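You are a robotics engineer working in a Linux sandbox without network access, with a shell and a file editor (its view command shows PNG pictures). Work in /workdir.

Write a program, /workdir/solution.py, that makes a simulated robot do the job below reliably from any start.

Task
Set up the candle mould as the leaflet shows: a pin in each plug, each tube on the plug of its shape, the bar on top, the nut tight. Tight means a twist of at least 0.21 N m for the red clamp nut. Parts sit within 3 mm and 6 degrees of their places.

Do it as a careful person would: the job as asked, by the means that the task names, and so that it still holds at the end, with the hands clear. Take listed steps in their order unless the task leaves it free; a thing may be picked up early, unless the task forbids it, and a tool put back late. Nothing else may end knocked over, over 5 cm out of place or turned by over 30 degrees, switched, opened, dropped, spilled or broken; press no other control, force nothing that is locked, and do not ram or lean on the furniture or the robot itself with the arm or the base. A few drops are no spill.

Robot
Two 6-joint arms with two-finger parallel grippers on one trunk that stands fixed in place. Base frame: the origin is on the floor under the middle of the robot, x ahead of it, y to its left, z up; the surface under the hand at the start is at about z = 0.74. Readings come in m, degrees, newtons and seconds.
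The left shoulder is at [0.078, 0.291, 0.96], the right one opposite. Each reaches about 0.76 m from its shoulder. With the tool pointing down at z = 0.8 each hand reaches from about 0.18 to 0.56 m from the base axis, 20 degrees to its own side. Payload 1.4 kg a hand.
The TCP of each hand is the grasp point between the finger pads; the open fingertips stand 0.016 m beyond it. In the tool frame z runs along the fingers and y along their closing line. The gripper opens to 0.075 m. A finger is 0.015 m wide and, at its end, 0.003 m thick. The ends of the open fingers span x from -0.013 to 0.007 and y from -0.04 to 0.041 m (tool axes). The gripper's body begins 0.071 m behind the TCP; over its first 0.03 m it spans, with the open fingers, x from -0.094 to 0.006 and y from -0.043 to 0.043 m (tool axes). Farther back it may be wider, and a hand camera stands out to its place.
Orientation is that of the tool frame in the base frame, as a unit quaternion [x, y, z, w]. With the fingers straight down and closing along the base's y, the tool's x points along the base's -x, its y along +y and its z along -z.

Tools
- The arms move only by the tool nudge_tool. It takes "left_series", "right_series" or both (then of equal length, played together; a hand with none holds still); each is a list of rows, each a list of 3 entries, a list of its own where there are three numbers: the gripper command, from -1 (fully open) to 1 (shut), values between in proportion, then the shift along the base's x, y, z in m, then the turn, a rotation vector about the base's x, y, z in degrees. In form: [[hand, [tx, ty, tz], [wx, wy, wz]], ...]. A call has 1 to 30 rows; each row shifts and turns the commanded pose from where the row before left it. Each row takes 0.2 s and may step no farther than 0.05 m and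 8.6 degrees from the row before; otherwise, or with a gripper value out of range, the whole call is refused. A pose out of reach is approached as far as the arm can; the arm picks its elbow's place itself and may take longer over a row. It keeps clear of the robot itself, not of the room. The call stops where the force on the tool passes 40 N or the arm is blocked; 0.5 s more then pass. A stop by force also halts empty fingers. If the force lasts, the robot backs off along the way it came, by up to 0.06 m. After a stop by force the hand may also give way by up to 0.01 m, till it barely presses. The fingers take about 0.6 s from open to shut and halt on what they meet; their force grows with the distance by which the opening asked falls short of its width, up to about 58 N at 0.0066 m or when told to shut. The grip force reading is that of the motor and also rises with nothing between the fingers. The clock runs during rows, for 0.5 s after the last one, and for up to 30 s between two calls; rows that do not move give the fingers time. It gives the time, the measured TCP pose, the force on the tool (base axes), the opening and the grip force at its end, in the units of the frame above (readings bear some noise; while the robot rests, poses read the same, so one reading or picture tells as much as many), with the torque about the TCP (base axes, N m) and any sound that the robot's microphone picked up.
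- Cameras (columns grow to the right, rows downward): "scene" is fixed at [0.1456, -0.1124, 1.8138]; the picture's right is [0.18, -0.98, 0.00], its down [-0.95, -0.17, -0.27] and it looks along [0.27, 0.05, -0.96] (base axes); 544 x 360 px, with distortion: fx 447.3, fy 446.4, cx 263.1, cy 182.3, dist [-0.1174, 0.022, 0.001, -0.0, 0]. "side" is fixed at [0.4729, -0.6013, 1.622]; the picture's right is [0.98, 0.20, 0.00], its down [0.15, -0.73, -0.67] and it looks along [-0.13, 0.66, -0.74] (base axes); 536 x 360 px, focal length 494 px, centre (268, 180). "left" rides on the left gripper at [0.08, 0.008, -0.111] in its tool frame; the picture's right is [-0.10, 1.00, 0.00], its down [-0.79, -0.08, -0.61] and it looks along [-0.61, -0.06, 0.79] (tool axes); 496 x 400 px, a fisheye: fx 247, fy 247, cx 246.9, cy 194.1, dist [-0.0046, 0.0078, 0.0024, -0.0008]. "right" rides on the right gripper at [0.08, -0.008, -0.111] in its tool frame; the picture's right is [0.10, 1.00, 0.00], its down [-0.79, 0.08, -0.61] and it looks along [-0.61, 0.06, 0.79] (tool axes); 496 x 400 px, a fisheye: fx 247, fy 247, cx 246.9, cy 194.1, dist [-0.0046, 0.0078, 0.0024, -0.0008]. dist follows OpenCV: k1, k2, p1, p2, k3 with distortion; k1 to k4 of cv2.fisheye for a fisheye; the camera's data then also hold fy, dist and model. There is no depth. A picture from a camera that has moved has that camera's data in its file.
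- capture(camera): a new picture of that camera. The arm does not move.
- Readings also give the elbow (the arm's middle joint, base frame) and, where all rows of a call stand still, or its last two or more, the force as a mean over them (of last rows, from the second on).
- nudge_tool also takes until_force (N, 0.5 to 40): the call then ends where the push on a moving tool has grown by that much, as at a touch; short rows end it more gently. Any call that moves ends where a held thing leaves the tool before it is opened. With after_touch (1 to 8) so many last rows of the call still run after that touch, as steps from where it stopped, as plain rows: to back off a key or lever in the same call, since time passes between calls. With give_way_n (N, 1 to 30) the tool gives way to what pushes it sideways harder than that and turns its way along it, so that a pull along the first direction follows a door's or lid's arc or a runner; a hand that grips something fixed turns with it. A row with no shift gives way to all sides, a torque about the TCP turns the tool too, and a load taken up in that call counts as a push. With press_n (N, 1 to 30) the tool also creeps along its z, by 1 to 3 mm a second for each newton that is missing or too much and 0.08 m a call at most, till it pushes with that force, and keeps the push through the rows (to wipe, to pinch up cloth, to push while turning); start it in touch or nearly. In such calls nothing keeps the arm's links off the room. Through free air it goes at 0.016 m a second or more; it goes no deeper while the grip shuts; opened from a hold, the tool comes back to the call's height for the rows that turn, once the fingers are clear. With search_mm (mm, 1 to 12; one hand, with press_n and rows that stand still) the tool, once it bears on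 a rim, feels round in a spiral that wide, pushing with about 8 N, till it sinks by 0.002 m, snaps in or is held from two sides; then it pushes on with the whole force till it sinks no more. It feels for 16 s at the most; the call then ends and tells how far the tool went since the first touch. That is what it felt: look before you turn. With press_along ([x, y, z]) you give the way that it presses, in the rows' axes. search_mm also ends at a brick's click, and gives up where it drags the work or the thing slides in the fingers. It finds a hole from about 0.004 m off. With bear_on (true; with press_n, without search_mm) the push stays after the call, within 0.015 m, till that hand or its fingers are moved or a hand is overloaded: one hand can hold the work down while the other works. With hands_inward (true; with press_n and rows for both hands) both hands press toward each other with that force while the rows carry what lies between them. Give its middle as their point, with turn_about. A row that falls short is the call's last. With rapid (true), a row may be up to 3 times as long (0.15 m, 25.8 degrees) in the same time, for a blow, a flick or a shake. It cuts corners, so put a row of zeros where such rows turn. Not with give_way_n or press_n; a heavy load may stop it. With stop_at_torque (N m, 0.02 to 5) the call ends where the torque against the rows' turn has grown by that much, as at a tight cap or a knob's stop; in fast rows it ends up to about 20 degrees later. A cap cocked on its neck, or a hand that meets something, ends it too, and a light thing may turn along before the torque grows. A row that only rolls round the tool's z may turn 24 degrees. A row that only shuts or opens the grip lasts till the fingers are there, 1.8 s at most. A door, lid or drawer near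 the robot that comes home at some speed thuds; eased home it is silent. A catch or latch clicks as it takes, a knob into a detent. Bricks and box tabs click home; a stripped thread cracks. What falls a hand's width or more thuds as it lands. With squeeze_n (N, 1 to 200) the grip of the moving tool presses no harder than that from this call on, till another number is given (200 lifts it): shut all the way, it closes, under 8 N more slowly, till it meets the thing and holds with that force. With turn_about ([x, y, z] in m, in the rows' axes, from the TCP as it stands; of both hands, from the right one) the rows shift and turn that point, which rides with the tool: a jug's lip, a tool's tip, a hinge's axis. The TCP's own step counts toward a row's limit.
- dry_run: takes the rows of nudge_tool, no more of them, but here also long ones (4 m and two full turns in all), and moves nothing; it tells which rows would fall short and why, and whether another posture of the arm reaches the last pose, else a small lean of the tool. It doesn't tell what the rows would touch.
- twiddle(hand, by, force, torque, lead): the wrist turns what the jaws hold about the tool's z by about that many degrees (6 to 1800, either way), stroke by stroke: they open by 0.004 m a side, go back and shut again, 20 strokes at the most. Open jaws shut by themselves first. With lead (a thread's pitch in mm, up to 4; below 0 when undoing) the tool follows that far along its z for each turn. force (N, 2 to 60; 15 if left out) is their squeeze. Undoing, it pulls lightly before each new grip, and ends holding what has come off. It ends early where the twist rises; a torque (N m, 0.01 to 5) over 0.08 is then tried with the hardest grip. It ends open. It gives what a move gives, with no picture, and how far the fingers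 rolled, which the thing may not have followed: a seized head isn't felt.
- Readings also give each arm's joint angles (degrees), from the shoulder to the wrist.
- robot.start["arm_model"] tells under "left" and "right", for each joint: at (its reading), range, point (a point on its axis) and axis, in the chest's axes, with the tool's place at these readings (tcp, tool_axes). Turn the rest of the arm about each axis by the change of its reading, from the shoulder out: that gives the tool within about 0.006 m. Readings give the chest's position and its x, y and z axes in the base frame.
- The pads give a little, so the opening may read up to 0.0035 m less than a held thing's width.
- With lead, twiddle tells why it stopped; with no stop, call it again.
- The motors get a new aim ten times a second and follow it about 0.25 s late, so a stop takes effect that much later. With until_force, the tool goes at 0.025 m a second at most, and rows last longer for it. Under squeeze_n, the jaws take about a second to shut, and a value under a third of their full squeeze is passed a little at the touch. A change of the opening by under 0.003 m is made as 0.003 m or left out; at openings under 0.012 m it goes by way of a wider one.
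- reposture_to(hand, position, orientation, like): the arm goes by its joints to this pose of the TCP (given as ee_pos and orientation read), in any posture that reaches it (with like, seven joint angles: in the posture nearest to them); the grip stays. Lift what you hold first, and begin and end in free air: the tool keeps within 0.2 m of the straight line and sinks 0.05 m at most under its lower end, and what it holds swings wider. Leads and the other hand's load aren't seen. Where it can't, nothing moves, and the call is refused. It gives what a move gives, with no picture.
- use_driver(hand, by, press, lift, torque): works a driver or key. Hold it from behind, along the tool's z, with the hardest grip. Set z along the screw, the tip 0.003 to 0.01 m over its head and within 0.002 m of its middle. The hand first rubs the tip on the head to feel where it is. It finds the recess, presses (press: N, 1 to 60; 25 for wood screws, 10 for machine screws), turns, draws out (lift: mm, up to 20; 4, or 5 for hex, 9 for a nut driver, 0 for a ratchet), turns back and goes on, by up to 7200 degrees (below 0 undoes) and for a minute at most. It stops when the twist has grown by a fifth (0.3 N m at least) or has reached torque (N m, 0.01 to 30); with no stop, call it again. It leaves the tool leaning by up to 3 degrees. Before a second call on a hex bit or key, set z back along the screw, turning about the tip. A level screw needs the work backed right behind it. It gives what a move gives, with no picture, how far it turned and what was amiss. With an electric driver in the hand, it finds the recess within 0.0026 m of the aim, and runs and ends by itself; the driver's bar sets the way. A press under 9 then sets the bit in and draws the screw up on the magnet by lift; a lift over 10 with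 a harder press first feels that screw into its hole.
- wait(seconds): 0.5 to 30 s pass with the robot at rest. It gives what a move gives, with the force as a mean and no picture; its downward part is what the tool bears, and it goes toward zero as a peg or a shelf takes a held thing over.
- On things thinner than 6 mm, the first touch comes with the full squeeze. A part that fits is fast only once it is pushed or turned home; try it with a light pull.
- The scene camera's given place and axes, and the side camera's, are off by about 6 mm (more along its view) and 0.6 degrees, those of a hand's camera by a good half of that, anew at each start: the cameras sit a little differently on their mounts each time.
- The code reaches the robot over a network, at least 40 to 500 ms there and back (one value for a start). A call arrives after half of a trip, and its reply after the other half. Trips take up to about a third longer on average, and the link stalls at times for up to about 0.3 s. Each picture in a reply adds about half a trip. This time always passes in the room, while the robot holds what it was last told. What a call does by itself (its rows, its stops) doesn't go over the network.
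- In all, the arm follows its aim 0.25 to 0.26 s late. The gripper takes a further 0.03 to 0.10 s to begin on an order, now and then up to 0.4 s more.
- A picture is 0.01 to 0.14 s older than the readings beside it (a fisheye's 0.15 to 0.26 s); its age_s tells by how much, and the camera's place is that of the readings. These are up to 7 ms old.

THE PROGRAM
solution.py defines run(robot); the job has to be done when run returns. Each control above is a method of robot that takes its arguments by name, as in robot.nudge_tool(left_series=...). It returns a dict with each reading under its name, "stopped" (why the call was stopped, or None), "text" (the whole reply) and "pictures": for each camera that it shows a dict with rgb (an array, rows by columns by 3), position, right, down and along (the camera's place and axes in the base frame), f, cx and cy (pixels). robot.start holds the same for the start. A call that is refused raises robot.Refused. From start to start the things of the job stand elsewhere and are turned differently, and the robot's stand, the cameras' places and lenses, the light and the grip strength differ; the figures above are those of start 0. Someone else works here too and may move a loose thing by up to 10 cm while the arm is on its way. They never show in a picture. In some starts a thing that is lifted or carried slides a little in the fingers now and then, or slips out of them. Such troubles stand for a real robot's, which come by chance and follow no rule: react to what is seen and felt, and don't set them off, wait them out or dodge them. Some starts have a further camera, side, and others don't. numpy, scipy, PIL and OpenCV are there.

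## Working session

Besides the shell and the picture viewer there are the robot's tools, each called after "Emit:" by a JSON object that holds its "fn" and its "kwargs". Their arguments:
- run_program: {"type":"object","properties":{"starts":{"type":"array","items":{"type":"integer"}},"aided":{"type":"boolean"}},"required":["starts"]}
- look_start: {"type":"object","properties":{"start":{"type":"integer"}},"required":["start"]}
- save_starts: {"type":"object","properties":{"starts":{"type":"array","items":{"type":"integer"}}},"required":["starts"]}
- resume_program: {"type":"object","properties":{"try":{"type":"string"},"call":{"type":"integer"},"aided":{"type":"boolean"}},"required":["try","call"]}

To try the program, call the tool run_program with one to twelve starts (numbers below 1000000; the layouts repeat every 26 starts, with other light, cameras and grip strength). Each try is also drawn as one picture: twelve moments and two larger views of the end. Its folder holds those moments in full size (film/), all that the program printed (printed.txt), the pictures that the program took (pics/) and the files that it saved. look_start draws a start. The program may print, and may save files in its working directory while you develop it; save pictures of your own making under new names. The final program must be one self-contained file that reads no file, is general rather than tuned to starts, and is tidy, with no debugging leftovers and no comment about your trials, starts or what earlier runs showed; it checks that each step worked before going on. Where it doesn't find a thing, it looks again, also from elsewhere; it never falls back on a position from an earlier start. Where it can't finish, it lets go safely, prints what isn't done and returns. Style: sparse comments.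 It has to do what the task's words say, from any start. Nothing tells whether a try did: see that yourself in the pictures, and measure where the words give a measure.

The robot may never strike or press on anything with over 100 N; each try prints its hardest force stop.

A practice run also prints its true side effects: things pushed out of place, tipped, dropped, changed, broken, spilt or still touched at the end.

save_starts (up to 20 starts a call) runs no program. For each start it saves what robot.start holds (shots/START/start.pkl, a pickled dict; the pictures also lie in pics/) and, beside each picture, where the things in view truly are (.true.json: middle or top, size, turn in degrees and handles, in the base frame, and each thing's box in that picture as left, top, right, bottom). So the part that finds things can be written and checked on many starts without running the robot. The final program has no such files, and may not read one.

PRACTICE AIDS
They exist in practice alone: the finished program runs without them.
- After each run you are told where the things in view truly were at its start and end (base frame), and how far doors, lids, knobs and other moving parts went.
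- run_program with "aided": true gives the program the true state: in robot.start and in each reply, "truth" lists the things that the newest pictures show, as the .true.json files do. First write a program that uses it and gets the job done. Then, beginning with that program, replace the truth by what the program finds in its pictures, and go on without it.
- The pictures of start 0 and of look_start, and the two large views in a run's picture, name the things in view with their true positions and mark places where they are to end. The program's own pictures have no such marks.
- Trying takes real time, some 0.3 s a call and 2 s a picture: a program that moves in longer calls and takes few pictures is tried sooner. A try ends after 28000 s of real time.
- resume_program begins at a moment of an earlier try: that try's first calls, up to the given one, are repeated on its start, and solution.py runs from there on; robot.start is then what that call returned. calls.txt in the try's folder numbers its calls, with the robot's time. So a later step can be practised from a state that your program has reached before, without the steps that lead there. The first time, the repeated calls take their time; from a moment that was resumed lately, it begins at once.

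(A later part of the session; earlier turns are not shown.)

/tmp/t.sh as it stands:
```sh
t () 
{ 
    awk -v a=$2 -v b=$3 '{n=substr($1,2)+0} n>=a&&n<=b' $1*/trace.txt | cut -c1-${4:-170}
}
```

```bash
cd /workdir/runs; . /tmp/t.sh; t 021_start0 244 400 200 | grep -E " pins|grasp|gap|push|check|left|turn" | cut -c1-175 | head -90
```

```text
[245 578s]   gap 20.0 -> 19.5 force 0.0
[246 581s]   travel left [-0.5  1.2 -1.7  0.1  0.1 -0.2]
[247 581s]  pins [-1.2 -0.1] t[0. 2.]/1 | [2.4 0.4] t[2. 0.]/1 | [-0.7 -1.5] t[-2.  0.]/1 | [0. 0.] t[-2.  2.]/3
[249 584s]  pins [-0.8  0.2] t[0. 2.]/1 | [2.  0.4] t[2. 0.]/1 | [-0.9 -1.3] t[-2.  0.]/1 | [0. 0.] t[-2.  2.]/3
[249 584s] grasp pin cost 3.6 left tilt 20 pinch [ 0.  0. 83.] 
[250 587s]   gap 20.0 -> 19.5 force 0.0
[251 590s]   travel left [-1.6  0.5 -1.3  0.1  0.1 -0.2]
[252 590s]  pins [-0.7  1.3] t[0. 2.]/1 | [1.9 0.6] t[2. 0.]/1 | [-1.6 -1.4] t[-2.  0.]/1 | [ 1.1 -1.3] t[-2.  2.]/3
[254 592s]  pins [-0.4  1.3] t[0. 2.]/1 | [2.  0.2] t[2. 0.]/1 | [-1.5 -1.5] t[-2.  0.]/1 | [ 1.1 -1.6] t[-2.  2.]/3
[254 592s] grasp pin cost 3.5 left tilt 15 pinch [ 0.  0. 83.] 
[256 596s]  pins [-0.4  1.5] t[0. 2.]/1 | [ 1.9 -0.2] t[2. 0.]/1 | [-1.4 -1.2] t[-2.  0.]/1 | [ 1.1 -1.6] t[-2.  2.]/3
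[257 598s]   gap 0.0 -> 2.4 force 58.2
[261 605s]   gap 14.0 -> 14.4 force 0.1
[263 610s]   gap 20.0 -> 20.4 force 0.1
[264 612s]   travel left [-0.5  0.2 -0.8  0.1  0.2  0.1]
[265 612s]  pins [-0.5  1.7] t[0. 2.]/1 | [1.3 1.5] t[2. 2.]/2 | [-1.6 -0.9] t[-2.  0.]/1 | [ 1.1 -1.6] t[-2.  2.]/3
[267 615s]  pins [-0.3  1.6] t[0. 2.]/1 | [1.6 1.4] t[2. 2.]/2 | [-1.5 -0.6] t[-2.  0.]/1 | [ 1.1 -1.9] t[-2.  2.]/3
[267 615s] grasp pin cost 3.5 left tilt 15 pinch [ 0.  0. 83.] 
[269 618s]  pins [-0.4  1.3] t[0. 2.]/1 | [1.7 1.6] t[2. 2.]/2 | [-1.1 -1.1] t[-2.  0.]/1 | [ 1.1 -1.9] t[-2.  2.]/3
[270 621s]   gap 0.0 -> 2.4 force 58.0
[276 632s]   gap 14.0 -> 14.4 force 0.0
[278 637s]   gap 20.0 -> 20.4 force 0.1
[279 639s]   travel left [-0.4 -0.3 -0.  -0.   0.1  0. ]
[280 639s]  pins [-0.4  1.7] t[0. 2.]/1 | [-1.1  1. ] t[0. 2.]/1 | [-1.6 -1.2] t[-2.  0.]/1 | [ 1.1 -1.6] t[-2.  2.]/3
[282 642s]  pins [-0.3  1.6] t[0. 2.]/1 | [-1.2  0.4] t[0. 2.]/1 | [-1.4 -1.4] t[-2.  0.]/1 | [ 1.1 -1.5] t[-2.  2.]/3
[284 648s] grasp pin cost 3.5 left tilt 15 pinch [ 0.  0. 83.] 
[285 649s]   gap 20.0 -> 20.4 force 0.1
[286 652s]   travel left [-0.4 -0.1 -0.6  0.   0.   0.2]
[287 652s]  pins [-0.1  1.9] t[0. 2.]/1 | [-1.5  0.7] t[0. 2.]/1 | [-2.  -0.4] t[-2.  0.]/1 | [ 1.1 -1.5] t[-2.  2.]/3
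[289 655s]  pins [0.2 1.8] t[0. 2.]/1 | [-1.8  0.8] t[0. 2.]/1 | [-2.  -0.3] t[-2.  0.]/1 | [ 1.1 -1.5] t[-2.  2.]/3
[289 655s] grasp pin cost 3.3 left tilt 15 pinch [ 0.  0. 83.] 
[291 658s]  pins [0.4 1.9] t[0. 2.]/1 | [-1.6  0.9] t[0. 2.]/1 | [-2.2 -0.6] t[-2.  0.]/1 | [ 1.1 -1.5] t[-2.  2.]/3
[292 660s]   gap 0.0 -> 2.4 force 58.0
[298 672s]   gap 14.0 -> 14.4 force 0.0
[300 677s]   gap 20.0 -> 20.4 force 0.0
[301 679s]   travel left [-0.8  0.1 -0.3 -0.1  0.  -0.1]
[302 679s]  pins [0.5 2. ] t[0. 2.]/1 | [-0.8  1.2] t[0. 2.]/1 | [-0.7 -2.1] t[0. 2.]/1 | [ 1.1 -1.5] t[-2.  2.]/3
[304 683s]  pins [0.4 1.8] t[0. 2.]/1 | [-0.3  1.5] t[0. 2.]/1 | [-0.6 -2. ] t[0. 2.]/1 | [ 1.1 -1.5] t[-2.  2.]/3
[305 686s] grasp pin cost 3.3 left tilt 15 pinch [ 0.  0. 83.] 
[307 688s]  pins [0.2 1.7] t[0. 2.]/1 | [-0.   1.6] t[0. 2.]/1 | [-0.3 -2. ] t[0. 2.]/1 | [ 1.1 -1.5] t[-2.  2.]/3
[308 691s]   gap 0.0 -> 2.7 force 57.8
[311 696s]   gap 14.0 -> 13.5 force 0.2
[313 701s]   gap 20.0 -> 19.5 force 0.0
[314 703s]   travel left [ 2.3 -0.6  1.8 -0.  -0.5  0.1]
[315 703s]  pins [0.6 1.9] t[0. 2.]/1 | [0.2 2. ] t[0. 2.]/1 | [-1.3 -2.7] t[0. 0.]/0 | [ 1.1 -1.5] t[-2.  2.]/3
[317 706s]  pins [0.6 2. ] t[0. 2.]/1 | [0.2 2.2] t[0. 2.]/1 | [-1.2 -3. ] t[0. 0.]/0 | [ 1.6 -1.6] t[-2.  2.]/3
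[317 706s] grasp pin cost 3.3 left tilt 15 pinch [ 0.  0. 83.] 
[319 710s]  pins [0.3 2. ] t[0. 2.]/1 | [0.2 1.9] t[0. 2.]/1 | [-1.  -2.8] t[0. 0.]/0 | [ 1.6 -1.6] t[-2.  2.]/3
[320 712s]   gap 0.0 -> 2.7 force 57.9
[326 724s]   gap 14.0 -> 13.5 force 0.0
[328 729s]   gap 20.0 -> 19.5 force 0.1
[329 731s]   travel left [-2.6 -0.7 -0.6  0.2  0.3 -0.1]
[330 731s]  pins [0.8 1.9] t[0. 2.]/1 | [-0.1  1.6] t[0. 2.]/1 | [0.5 0.8] t[2. 2.]/2 | [ 1.6 -1.6] t[-2.  2.]/3
[332 735s]  pins [0.8 1.9] t[0. 2.]/1 | [0.3 1.8] t[0. 2.]/1 | [0.7 1.1] t[2. 2.]/2 | [ 1.6 -1.6] t[-2.  2.]/3
[332 735s] grasp pin cost 3.4 left tilt 15 pinch [ 0.  0. 83.] 
[334 738s]  pins [1.1 2. ] t[0. 2.]/1 | [0.3 1.9] t[0. 2.]/1 | [0.6 0.7] t[2. 2.]/2 | [ 1.6 -1.6] t[-2.  2.]/3
[335 740s]   gap 0.0 -> 2.4 force 58.0
[341 752s]   gap 14.0 -> 14.4 force 0.0
[343 757s]   gap 20.0 -> 20.4 force 0.0
[344 759s]   travel left [-0.8  0.9 -2.6  0.1  0.5  0.2]
[345 759s]  pins [1.  1.9] t[0. 2.]/1 | [0.5 2. ] t[0. 2.]/1 | [0.3 0.8] t[2. 2.]/2 | [-0.  -3.1] t[ 0. -2.]/2
[347 762s]  pins [1.2 2. ] t[0. 2.]/1 | [0.6 1.9] t[0. 2.]/1 | [0.3 0.8] t[2. 2.]/2 | [-0.  -3.5] t[ 0. -2.]/2
[347 762s] grasp pin cost 3.3 left tilt 15 pinch [ 0.  0. 83.] 
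[351 770s]  pins [1.4 2.3] t[0. 2.]/1 | [0.4 1.9] t[0. 2.]/1 | [0.4 1.1] t[2. 2.]/2 | [ 0.  -3.8] t[ 0. -2.]/2
[352 772s]   gap 0.0 -> 2.7 force 57.6
[358 784s]   gap 14.0 -> 13.5 force 0.0
[360 789s]   gap 20.0 -> 19.5 force 0.1
[361 791s]   travel left [-0.2  0.2 -0.  -0.1 -0.   0.1]
[362 791s]  pins [1.2 2.3] t[0. 2.]/1 | [0.5 2. ] t[0. 2.]/1 | [0.3 1. ] t[2. 2.]/2 | [-0.6 -0.8] t[0. 2.]/1
[364 794s]  pins [1.2 2.3] t[0. 2.]/1 | [0.3 2.2] t[0. 2.]/1 | [0.3 0.9] t[2. 2.]/2 | [-0.9 -1. ] t[0. 2.]/1
[364 794s] grasp pin cost 3.3 left tilt 15 pinch [ 0.  0. 83.] 
[366 798s]   gap 34.0 -> 33.6 force 0.1
[367 804s]   travel left [-0.5  0.1  0.   0.1  0.5 -0. ]
[370 807s] grasp bar cost 2.5 left tilt 5 pinch [0. 0. 8.] 
[374 815s]   gap 0.0 -> 17.4 force 57.8
[377 820s]  check [-12.7 151.5 -40.7   0.2   1.7  -7.5] gap 17.4 hold [ 0.4 -0.1  0.2  0.1 -1.8  0. ] err [0.5 2.5 0.1] (173.0, 0)
[378 825s]   travel left [-2.3  0.2 -2.3  0.1  0.2 -0.3]
[379 825s]  check [ 1.  23.4 43.6  0.2 -0.2  0.3] gap 17.4 hold [ 0.4  0.   0.1  0.1 -1.7 -0. ] err [-0.  -0.6  0.4] (180.0, 2)
[382 831s]  check [ 0.3 25.6 30.6 -0.3 -0.1 -0.3] gap 17.4 hold [ 0.4  0.   0.1  0.1 -1.6 -0.1] err [ 0.2  0.7 -0.6] (180.0, 2)
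[385 840s]  push to 13.0 [-0.4 -0.2 19.3  0.   0.1 -0. ] F [2.0, -1.7, 2.5]
[386 845s]  turn at 19.3 True [ 0.4  1.7 18.2  0.4 -0.2 -0.4] F [-5.2, 2.2, 0.0] Tz -0.04
[389 850s]  check [ 0.8 21.7 31.3  0.   1.  -0.2] gap 17.4 hold [ 0.5 -0.   0.2  0.1 -2.9 -0. ] err [0.9 0.7 0.1] (180.0, 0)
[392 858s]  push to 13.0 [-0.5 -0.7 19.4 -0.3  0.2  0.1] F [3.7, -3.0, 4.8]
[393 863s]  turn at 19.4 True [ 0.6  1.6 18.6  0.4 -0.2 -0.3] F [-4.7, 2.2, 0.0] Tz -0.03
[396 868s]  check [ 0.8 22.2 30.8 -0.2  0.2 -0.1] gap 17.4 hold [ 0.9  0.  -0.3 -0.  -3.3  0. ] err [0.8 0.2 0.6] (180.0, 0)
[398 874s]  push to 13.0 [-0.1 -1.2 19.8 -0.5  0.2  0.1] F [2.5, -2.1, 5.3]
[399 878s]  turn at 19.8 True [ 0.2  0.8 19.8  0.3 -0.1 -0. ] F [-7.5, 3.0, -0.9] Tz -0.06
```

```bash
cd /workdir/runs; . /tmp/t.sh; t 021_start0 400 630 170 | grep -E "grasp|push|check|left|turn|STOP|fit nut" | awk 'NR<22 || NR>75' | cut -c1-150
```

```text
[402 883s]  check [-0.1 22.8 30.8  0.   0.3 -0.3] gap 17.4 hold [ 0.9 -0.  -0.4 -0.  -3.7  0.1] err [0.9 0.8 0.6] (180.0, 0)
[404 890s]  push to 13.0 [ 0.4 -1.  20.  -0.4  0.1 -0. ] F [3.7, -2.8, 4.7]
[405 894s]  turn at 20.0 True [ 0.2  1.  19.5  0.2  0.1 -0.2] F [-5.2, 2.8, 0.1] Tz -0.04
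[408 899s]  check [ 0.2 22.7 29.5  0.1  0.8  0. ] gap 17.4 hold [ 0.4 -0.1  0.4  0.  -4.5  0.1] err [0.2 0.6 0.3] (180.0, 0)
[410 905s]  push to 13.0 [-0.1 -0.2 19.6 -0.  -0.3 -0.1] F [6.4, -3.1, 5.4]
[411 910s]  turn at 19.6 True [ 0.1  0.9 18.8  0.3 -0.  -0.3] F [-5.7, 3.2, 0.2] Tz -0.05
[414 915s]  check [ 0.1 22.7 31.5  0.2  0.5  0.2] gap 17.4 hold [ 0.4 -0.   0.3  0.  -4.9  0. ] err [0.1 0.7 0.3] (180.0, 1)
[417 923s]  push to 13.0 [ 0.2 -0.1 19.6 -0.2  0.2  0.1] F [-0.9, 0.2, 2.7]
[418 928s]  turn at 19.6 True [ 0.5  1.1 19.1  0.   0.2  0. ] F [-5.4, 2.6, 0.3] Tz -0.04
[421 932s]  check [-0.3 22.7 30.7  0.7  0.8  0.1] gap 17.4 hold [ 0.6 -0.   0.1  0.1 -5.8 -0. ] err [ 0.8 -0.4  0.5] (180.0, 1)
[423 939s]  push to 13.0 [ 0.8  0.  14.  -0.2 -0.4 -0.1] F [-0.8, 1.0, 0.7]
[424 942s]  push to 2.0 [-0.2 -1.2  3.8 -0.1  0.2  0.2] F [2.0, -1.8, 2.1]
[425 944s]  push to -5.0 [-1.5 -1.2  1.2 -0.2  0.2 -0.1] F [0.9, -0.8, 3.2]
[429 951s] left [-0.1 -0.3  0.2  0.   0.1 -0. ] (array([-1. , -1. ,  0.2]), 180.0, 0)
[430 951s]     fit nut q 0.85 sup 42 [-0.  -0.1 -0.1  0.  -0.   0.1]
[432 961s]   travel left [ -4.9   3.1 -22.    1.3   1.4  -0.1]
[433 961s]     fit nut q 0.66 sup 33 [ 1.5 -1.3  1.4  0.  -0.1 -0.1]
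[435 964s]     fit nut q 0.58 sup 29 [-0.3  1.6  0.3 -0.  -0.   0. ]
[435 964s] grasp nut cost 4.1 left tilt 30 pinch [ 0.   0.  10.7] 
[439 971s]     fit nut q 0.42 sup 21 [-0.4  0.1  0.2  0.  -0.  -0.1]
[439 971s]     fit nut q 0.42 sup 21 [-0.   0.5  0.2 -0.  -0.  -0.1]
[526 1226s] STOP stopped in row 16 (left hand): the torque grew by the amount asked; the commanded pose is now the measured one
[526 1226s]  turn at 3.4 False [  1.3   0.    1.2   0.8  -0.1 -77.8] F [2.5, -0.5, 1.4] Tz -0.11
[528 1230s]  turn at 3.4 True [  1.8   0.1   0.6   0.3  -0.1 -80.7] F [-0.8, -1.0, 0.2] Tz 0.1
[529 1232s]  turn at 3.4 True [  0.8   0.8   0.9   0.1  -0.1 -85. ] F [-2.8, 0.5, -0.3] Tz 0.09
[530 1234s]  turn at 3.4 True [  1.7   0.3   1.   -0.1  -0.2 -88.9] F [-3.5, 1.0, 0.2] Tz 0.05
[531 1236s]  turn at 3.4 True [  0.6   0.4   1.1  -0.1  -0.2 -93. ] F [0.4, 1.0, 0.2] Tz 0.12
[533 1242s]  turn at 3.1 True [ 1.1  1.5  1.5  0.1 -0.5 -0. ] F [3.8, -1.1, 0.0] Tz -0.05
[535 1249s]  turn at 3.1 True [  2.8  -0.3   0.3   0.1  -0.2 -89.1] F [-5.0, 1.4, -0.5] Tz 0.05
[537 1255s]  turn at 2.8 True [ 1.9  1.8  1.4  0.1 -0.4  0.3] F [3.3, 0.1, -0.2] Tz -0.06
[539 1262s]  turn at 2.8 True [  2.6  -0.4   0.5  -0.1  -0.2 -88.9] F [-3.1, 0.6, -0.3] Tz 0.07
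[541 1268s]  turn at 2.5 True [ 1.4  1.1  1.6 -0.1 -0.4  0.2] F [2.6, -0.9, -1.0] Tz -0.06
[543 1277s]  turn at 2.5 True [  2.9  -0.5   0.8  -0.2  -0.2 -89.2] F [-3.9, 1.3, -0.4] Tz 0.07
[545 1283s]  turn at 2.2 True [ 1.   3.2  0.4  0.4 -0.5  0.2] F [1.2, 0.5, 0.0] Tz -0.04
[547 1290s] STOP stopped in row 17 (left hand): the torque grew by the amount asked; the commanded pose is now the measured one
[547 1290s]  turn at 2.2 False [  3.   -0.4  -0.1   0.4  -0.4 -84. ] F [1.5, -0.2, 0.8] Tz -0.06
[549 1293s]  turn at 2.2 True [  1.7   0.2  -0.1   0.2  -0.4 -86.9] F [-0.9, 0.6, 0.2] Tz 0.08
[550 1295s]  turn at 2.2 True [  2.2  -0.4  -0.    0.2  -0.4 -91.3] F [-1.6, 0.4, -0.7] Tz 0.07
[552 1301s]  turn at 1.9 True [ 1.5  2.1  0.6  0.2 -0.3  0.2] F [4.1, -0.4, -0.7] Tz -0.02
[554 1309s] STOP stopped in row 15 (left hand): the torque grew by the amount asked; the commanded pose is now the measured one
[554 1309s]  turn at 1.9 False [  1.7   0.1   0.    0.2  -0.3 -79.1] F [0.2, -0.4, -0.5] Tz -0.05
[556 1312s]  turn at 1.9 True [  1.2   0.4  -0.3   0.4  -0.1 -82.2] F [-4.3, 1.5, -0.8] Tz 0.09
[557 1314s]  turn at 1.9 True [  2.3   0.2  -0.3   0.2  -0.2 -86. ] F [-3.0, 0.9, -0.5] Tz 0.08
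[558 1316s]  turn at 1.9 True [  1.4   0.1  -0.4   0.3  -0.3 -90. ] F [-3.6, 4.0, 0.1] Tz 0.11
[560 1322s]  turn at 1.6 True [-0.3  2.   0.1  0.3  0.1  0.1] F [3.1, -0.6, -0.5] Tz -0.01
[562 1330s] STOP stopped in row 16 (left hand): the torque grew by the amount asked; the commanded pose is now the measured one
[562 1330s]  turn at 1.6 False [  1.6   0.1   0.1   0.6  -0.2 -78.3] F [2.4, -1.0, 0.5] Tz -0.05
[564 1333s]  turn at 1.6 True [  1.8  -0.1  -0.5   0.2  -0.1 -80.8] F [-0.9, -0.1, -0.1] Tz 0.09
[565 1336s]  turn at 1.6 True [  0.9   0.2  -0.3   0.   -0.1 -85.3] F [-0.2, 1.1, 0.3] Tz 0.1
[566 1338s]  turn at 1.6 True [  1.4  -0.4  -0.3   0.3  -0.1 -89.7] F [-3.0, 1.0, 0.9] Tz 0.03
[568 1344s]  turn at 1.2 True [ 0.4  2.6 -0.6  0.3 -0.2  0.4] F [2.1, -0.1, -1.7] Tz -0.03
[570 1351s]  turn at 1.2 True [  1.8  -0.   -1.3   0.1  -0.2 -88.8] F [-4.4, 2.0, -0.3] Tz 0.09
[572 1357s]  turn at 0.9 True [ 1.5  3.7 -1.4  0.5 -0.3  0.4] F [1.0, -0.4, 0.1] Tz -0.04
[574 1364s] STOP stopped in row 16 (left hand): the torque grew by the amount asked; the commanded pose is now the measured one
[574 1364s]  turn at 0.9 False [  2.9   0.2  -1.5   0.6  -0.3 -76.2] F [3.8, -1.6, 1.2] Tz -0.1
[576 1368s]  turn at 0.9 True [  2.2   0.8  -1.6   0.5  -0.3 -78.4] F [-1.3, 2.0, 0.4] Tz 0.09
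[577 1370s]  turn at 0.9 True [  2.3   0.6  -1.8   0.3  -0.4 -82.6] F [-3.0, 1.4, -0.6] Tz 0.09
[578 1372s]  turn at 0.9 True [  2.1   0.1  -1.8   0.2  -0.4 -86.5] F [-2.1, 2.5, 0.6] Tz 0.06
[579 1374s]  turn at 0.9 True [  2.2   0.2  -2.2   0.4  -0.3 -90.7] F [-4.2, 1.5, -0.3] Tz 0.1
[581 1380s]  turn at 0.6 True [ 0.1  2.1 -0.5  0.1 -0.1  0.5] F [2.5, -1.0, -0.5] Tz -0.07
[583 1387s]  turn at 0.6 True [  1.5   0.1  -1.3  -0.1  -0.1 -88.8] F [-3.7, 1.7, 0.8] Tz 0.03
[585 1393s]  turn at 0.3 True [ 0.6  2.2 -1.3  0.  -0.3  0.4] F [2.4, -1.3, 0.1] Tz -0.05
[587 1400s]  turn at 0.3 True [  7.7  -1.7  -1.5   0.4  -0.8 -88.2] F [-2.3, 2.1, 0.9] Tz 0.07
[589 1406s]  turn at 0.0 True [-0.5  2.2 -0.7  0.   0.1  0.6] F [4.2, -1.2, -0.5] Tz -0.05
[591 1412s] STOP stopped in row 13 (left hand): the held thing left the tool; the commanded pose is now the measured one
[591 1412s]  turn at 0.0 False [-20.7  -3.1   3.6  -3.5   3.9 -67. ] F [-1.4, 0.9, 0.5] Tz -0.04
[593 1415s]  turn at 0.0 True [-17.8  -4.7   3.1  -3.4   2.8 -71.4] F [-3.9, -3.2, 0.2] Tz 0.06
[594 1417s]  turn at 0.0 True [-17.2  -6.2   3.2  -3.7   2.1 -75.8] F [-2.6, -2.9, 0.4] Tz 0.04
[595 1419s]  turn at 0.0 True [-16.4  -6.8   3.2  -3.9   1.7 -79.9] F [-4.4, -2.7, 0.7] Tz 0.05
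[596 1421s]  turn at 0.0 True [-16.   -7.3   3.4  -4.    1.3 -83.7] F [-2.8, -2.1, 2.1] Tz 0.02
[597 1424s]  turn at 0.0 True [-15.6  -7.3   3.8  -4.    1.2 -87.8] F [-4.4, -2.2, 0.2] Tz 0.07
[598 1426s]  turn at 0.0 True [-15.4  -7.7   3.7  -4.4   0.8 -91.7] F [-3.7, -2.3, 0.2] Tz 0.02
[600 1432s]  turn at 0.0 True [ 0.8  1.8 -0.3  0.9 -0.5 -0.2] F [1.9, -1.5, -0.1] Tz -0.09
[602 1438s] STOP stopped in row 13 (left hand): the held thing left the tool; the commanded pose is now the measured one
[602 1438s]  turn at 0.0 False [ 23.4   2.3   2.8   3.1  -3.5 -63.7] F [0.4, 0.7, 0.1] Tz -0.04
[604 1442s]  turn at 0.0 True [ 21.    1.8   1.9   2.7  -3.1 -66.1] F [-3.1, 4.8, 2.6] Tz 0.03
[605 1444s]  turn at 0.0 True [ 21.1   1.4   2.    2.9  -3.1 -70.1] F [-3.5, 5.0, 1.3] Tz 0.08
[606 1446s]  turn at 0.0 True [ 21.2   0.6   2.    2.9  -3.2 -74. ] F [-4.4, 5.6, 1.1] Tz 0.06
[607 1448s]  turn at 0.0 True [ 21.2   0.1   1.9   2.8  -3.3 -77.8] F [-2.1, 5.7, 2.1] Tz 0.02
[608 1450s]  turn at 0.0 True [ 21.4  -0.5   2.    3.   -3.4 -82. ] F [-2.2, 5.6, 2.2] Tz 0.05
[609 1453s]  turn at 0.0 True [ 21.5  -1.    2.    3.3  -3.3 -86.2] F [-4.3, 4.9, 1.2] Tz 0.03
[610 1455s]  turn at 0.0 True [ 21.2  -1.4   1.9   3.1  -3.4 -90.2] F [-5.0, 6.2, 0.0] Tz 0.08
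[612 1461s]  turn at 0.0 True [-1.7  2.5 -2.5 -0.1  0.1 -0.3] F [2.2, -0.1, -0.8] Tz -0.09
[614 1466s] STOP stopped in row 7 (left hand): the torque grew by the amount asked; the commanded pose is now the measured one
[614 1466s]  turn at 0.0 False [  0.9   2.9  -2.7   0.4  -0.1 -18.7] F [0.4, -0.5, 0.8] Tz -0.12
[616 1469s]  turn at 0.0 True [  1.1   2.8  -2.9   0.8  -0.  -19.3] F [-2.4, -0.6, 1.1] Tz 0.48
[620 1475s]     fit nut q 0.53 sup 27 [ 0.2  0.2 -0.3 -0.1 -0.   0.2]
[620 1475s] left [ 0.2 -0.2 -0.3 -0.   0.1  0.2] (array([-0. , -0. , -0.3]), 259.0, 0)
[621 1482s]   travel left [ 0.3 -1.  -0.4 -0.2  0.2  0.7]
```

```bash
cd /workdir; wc -l dev/*.py; cat dev/build.sh; cat /tmp/t.sh
```

```text
    16 dev/a1.py
    49 dev/arm0.py
     7 dev/armcal.py
    37 dev/armcal2.py
    38 dev/armcal3.py
    27 dev/b1.py
    86 dev/basegeo.py
    37 dev/cam.py
    42 dev/e_cal.py
    26 dev/e_prime.py
    27 dev/e_step.py
    19 dev/e_step2.py
     5 dev/ed.py
    30 dev/edge.py
    33 dev/f1.py
    38 dev/f2.py
    48 dev/fing.py
    25 dev/held.py
    17 dev/k1.py
    16 dev/k2.py
     7 dev/k3.py
    35 dev/kin.py
    30 dev/lib.py
    15 dev/n1.py
   192 dev/p1.py
   545 dev/p2.py
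   314 dev/p3.py
   134 dev/p4.py
   567 dev/p5.py
     9 dev/pins.py
     9 dev/pins2.py
    17 dev/pins3.py
    16 dev/plot.py
    11 dev/rec.py
    25 dev/show.py
    20 dev/slides.py
    16 dev/sv1.py
    11 dev/sv2.py
    12 dev/sv3.py
    15 dev/sv4.py
    22 dev/sv5.py
    18 dev/t1.py
    36 dev/t2.py
    38 dev/t3.py
    27 dev/t4.py
    29 dev/t5.py
    17 dev/t6.py
   145 dev/trace.py
    38 dev/x_bar.py
    27 dev/x_nut.py
    20 dev/x_nut2.py
    22 dev/x_nut3.py
     7 dev/x_old.py
    27 dev/x_under.py
     9 dev/z1.py
    11 dev/z2.py
  3116 total
#!/bin/bash
# build.sh final | dev [state.pkl] [extra.py]
cd /workdir/dev
if [ "$1" = final ]; then cat p[0-9].py > ../solution.py
else { cat p[0-9].py; echo; echo "RESUME='$2'"; [ -n "$3" ] && cat $3; cat trace.py; } > ../solution.py; fi
python3 -c "import ast;ast.parse(open('/workdir/solution.py').read())" && wc -l ../solution.py
t () 
{ 
    awk -v a=$2 -v b=$3 '{n=substr($1,2)+0} n>=a&&n<=b' $1*/trace.txt | cut -c1-${4:-170}
}
```

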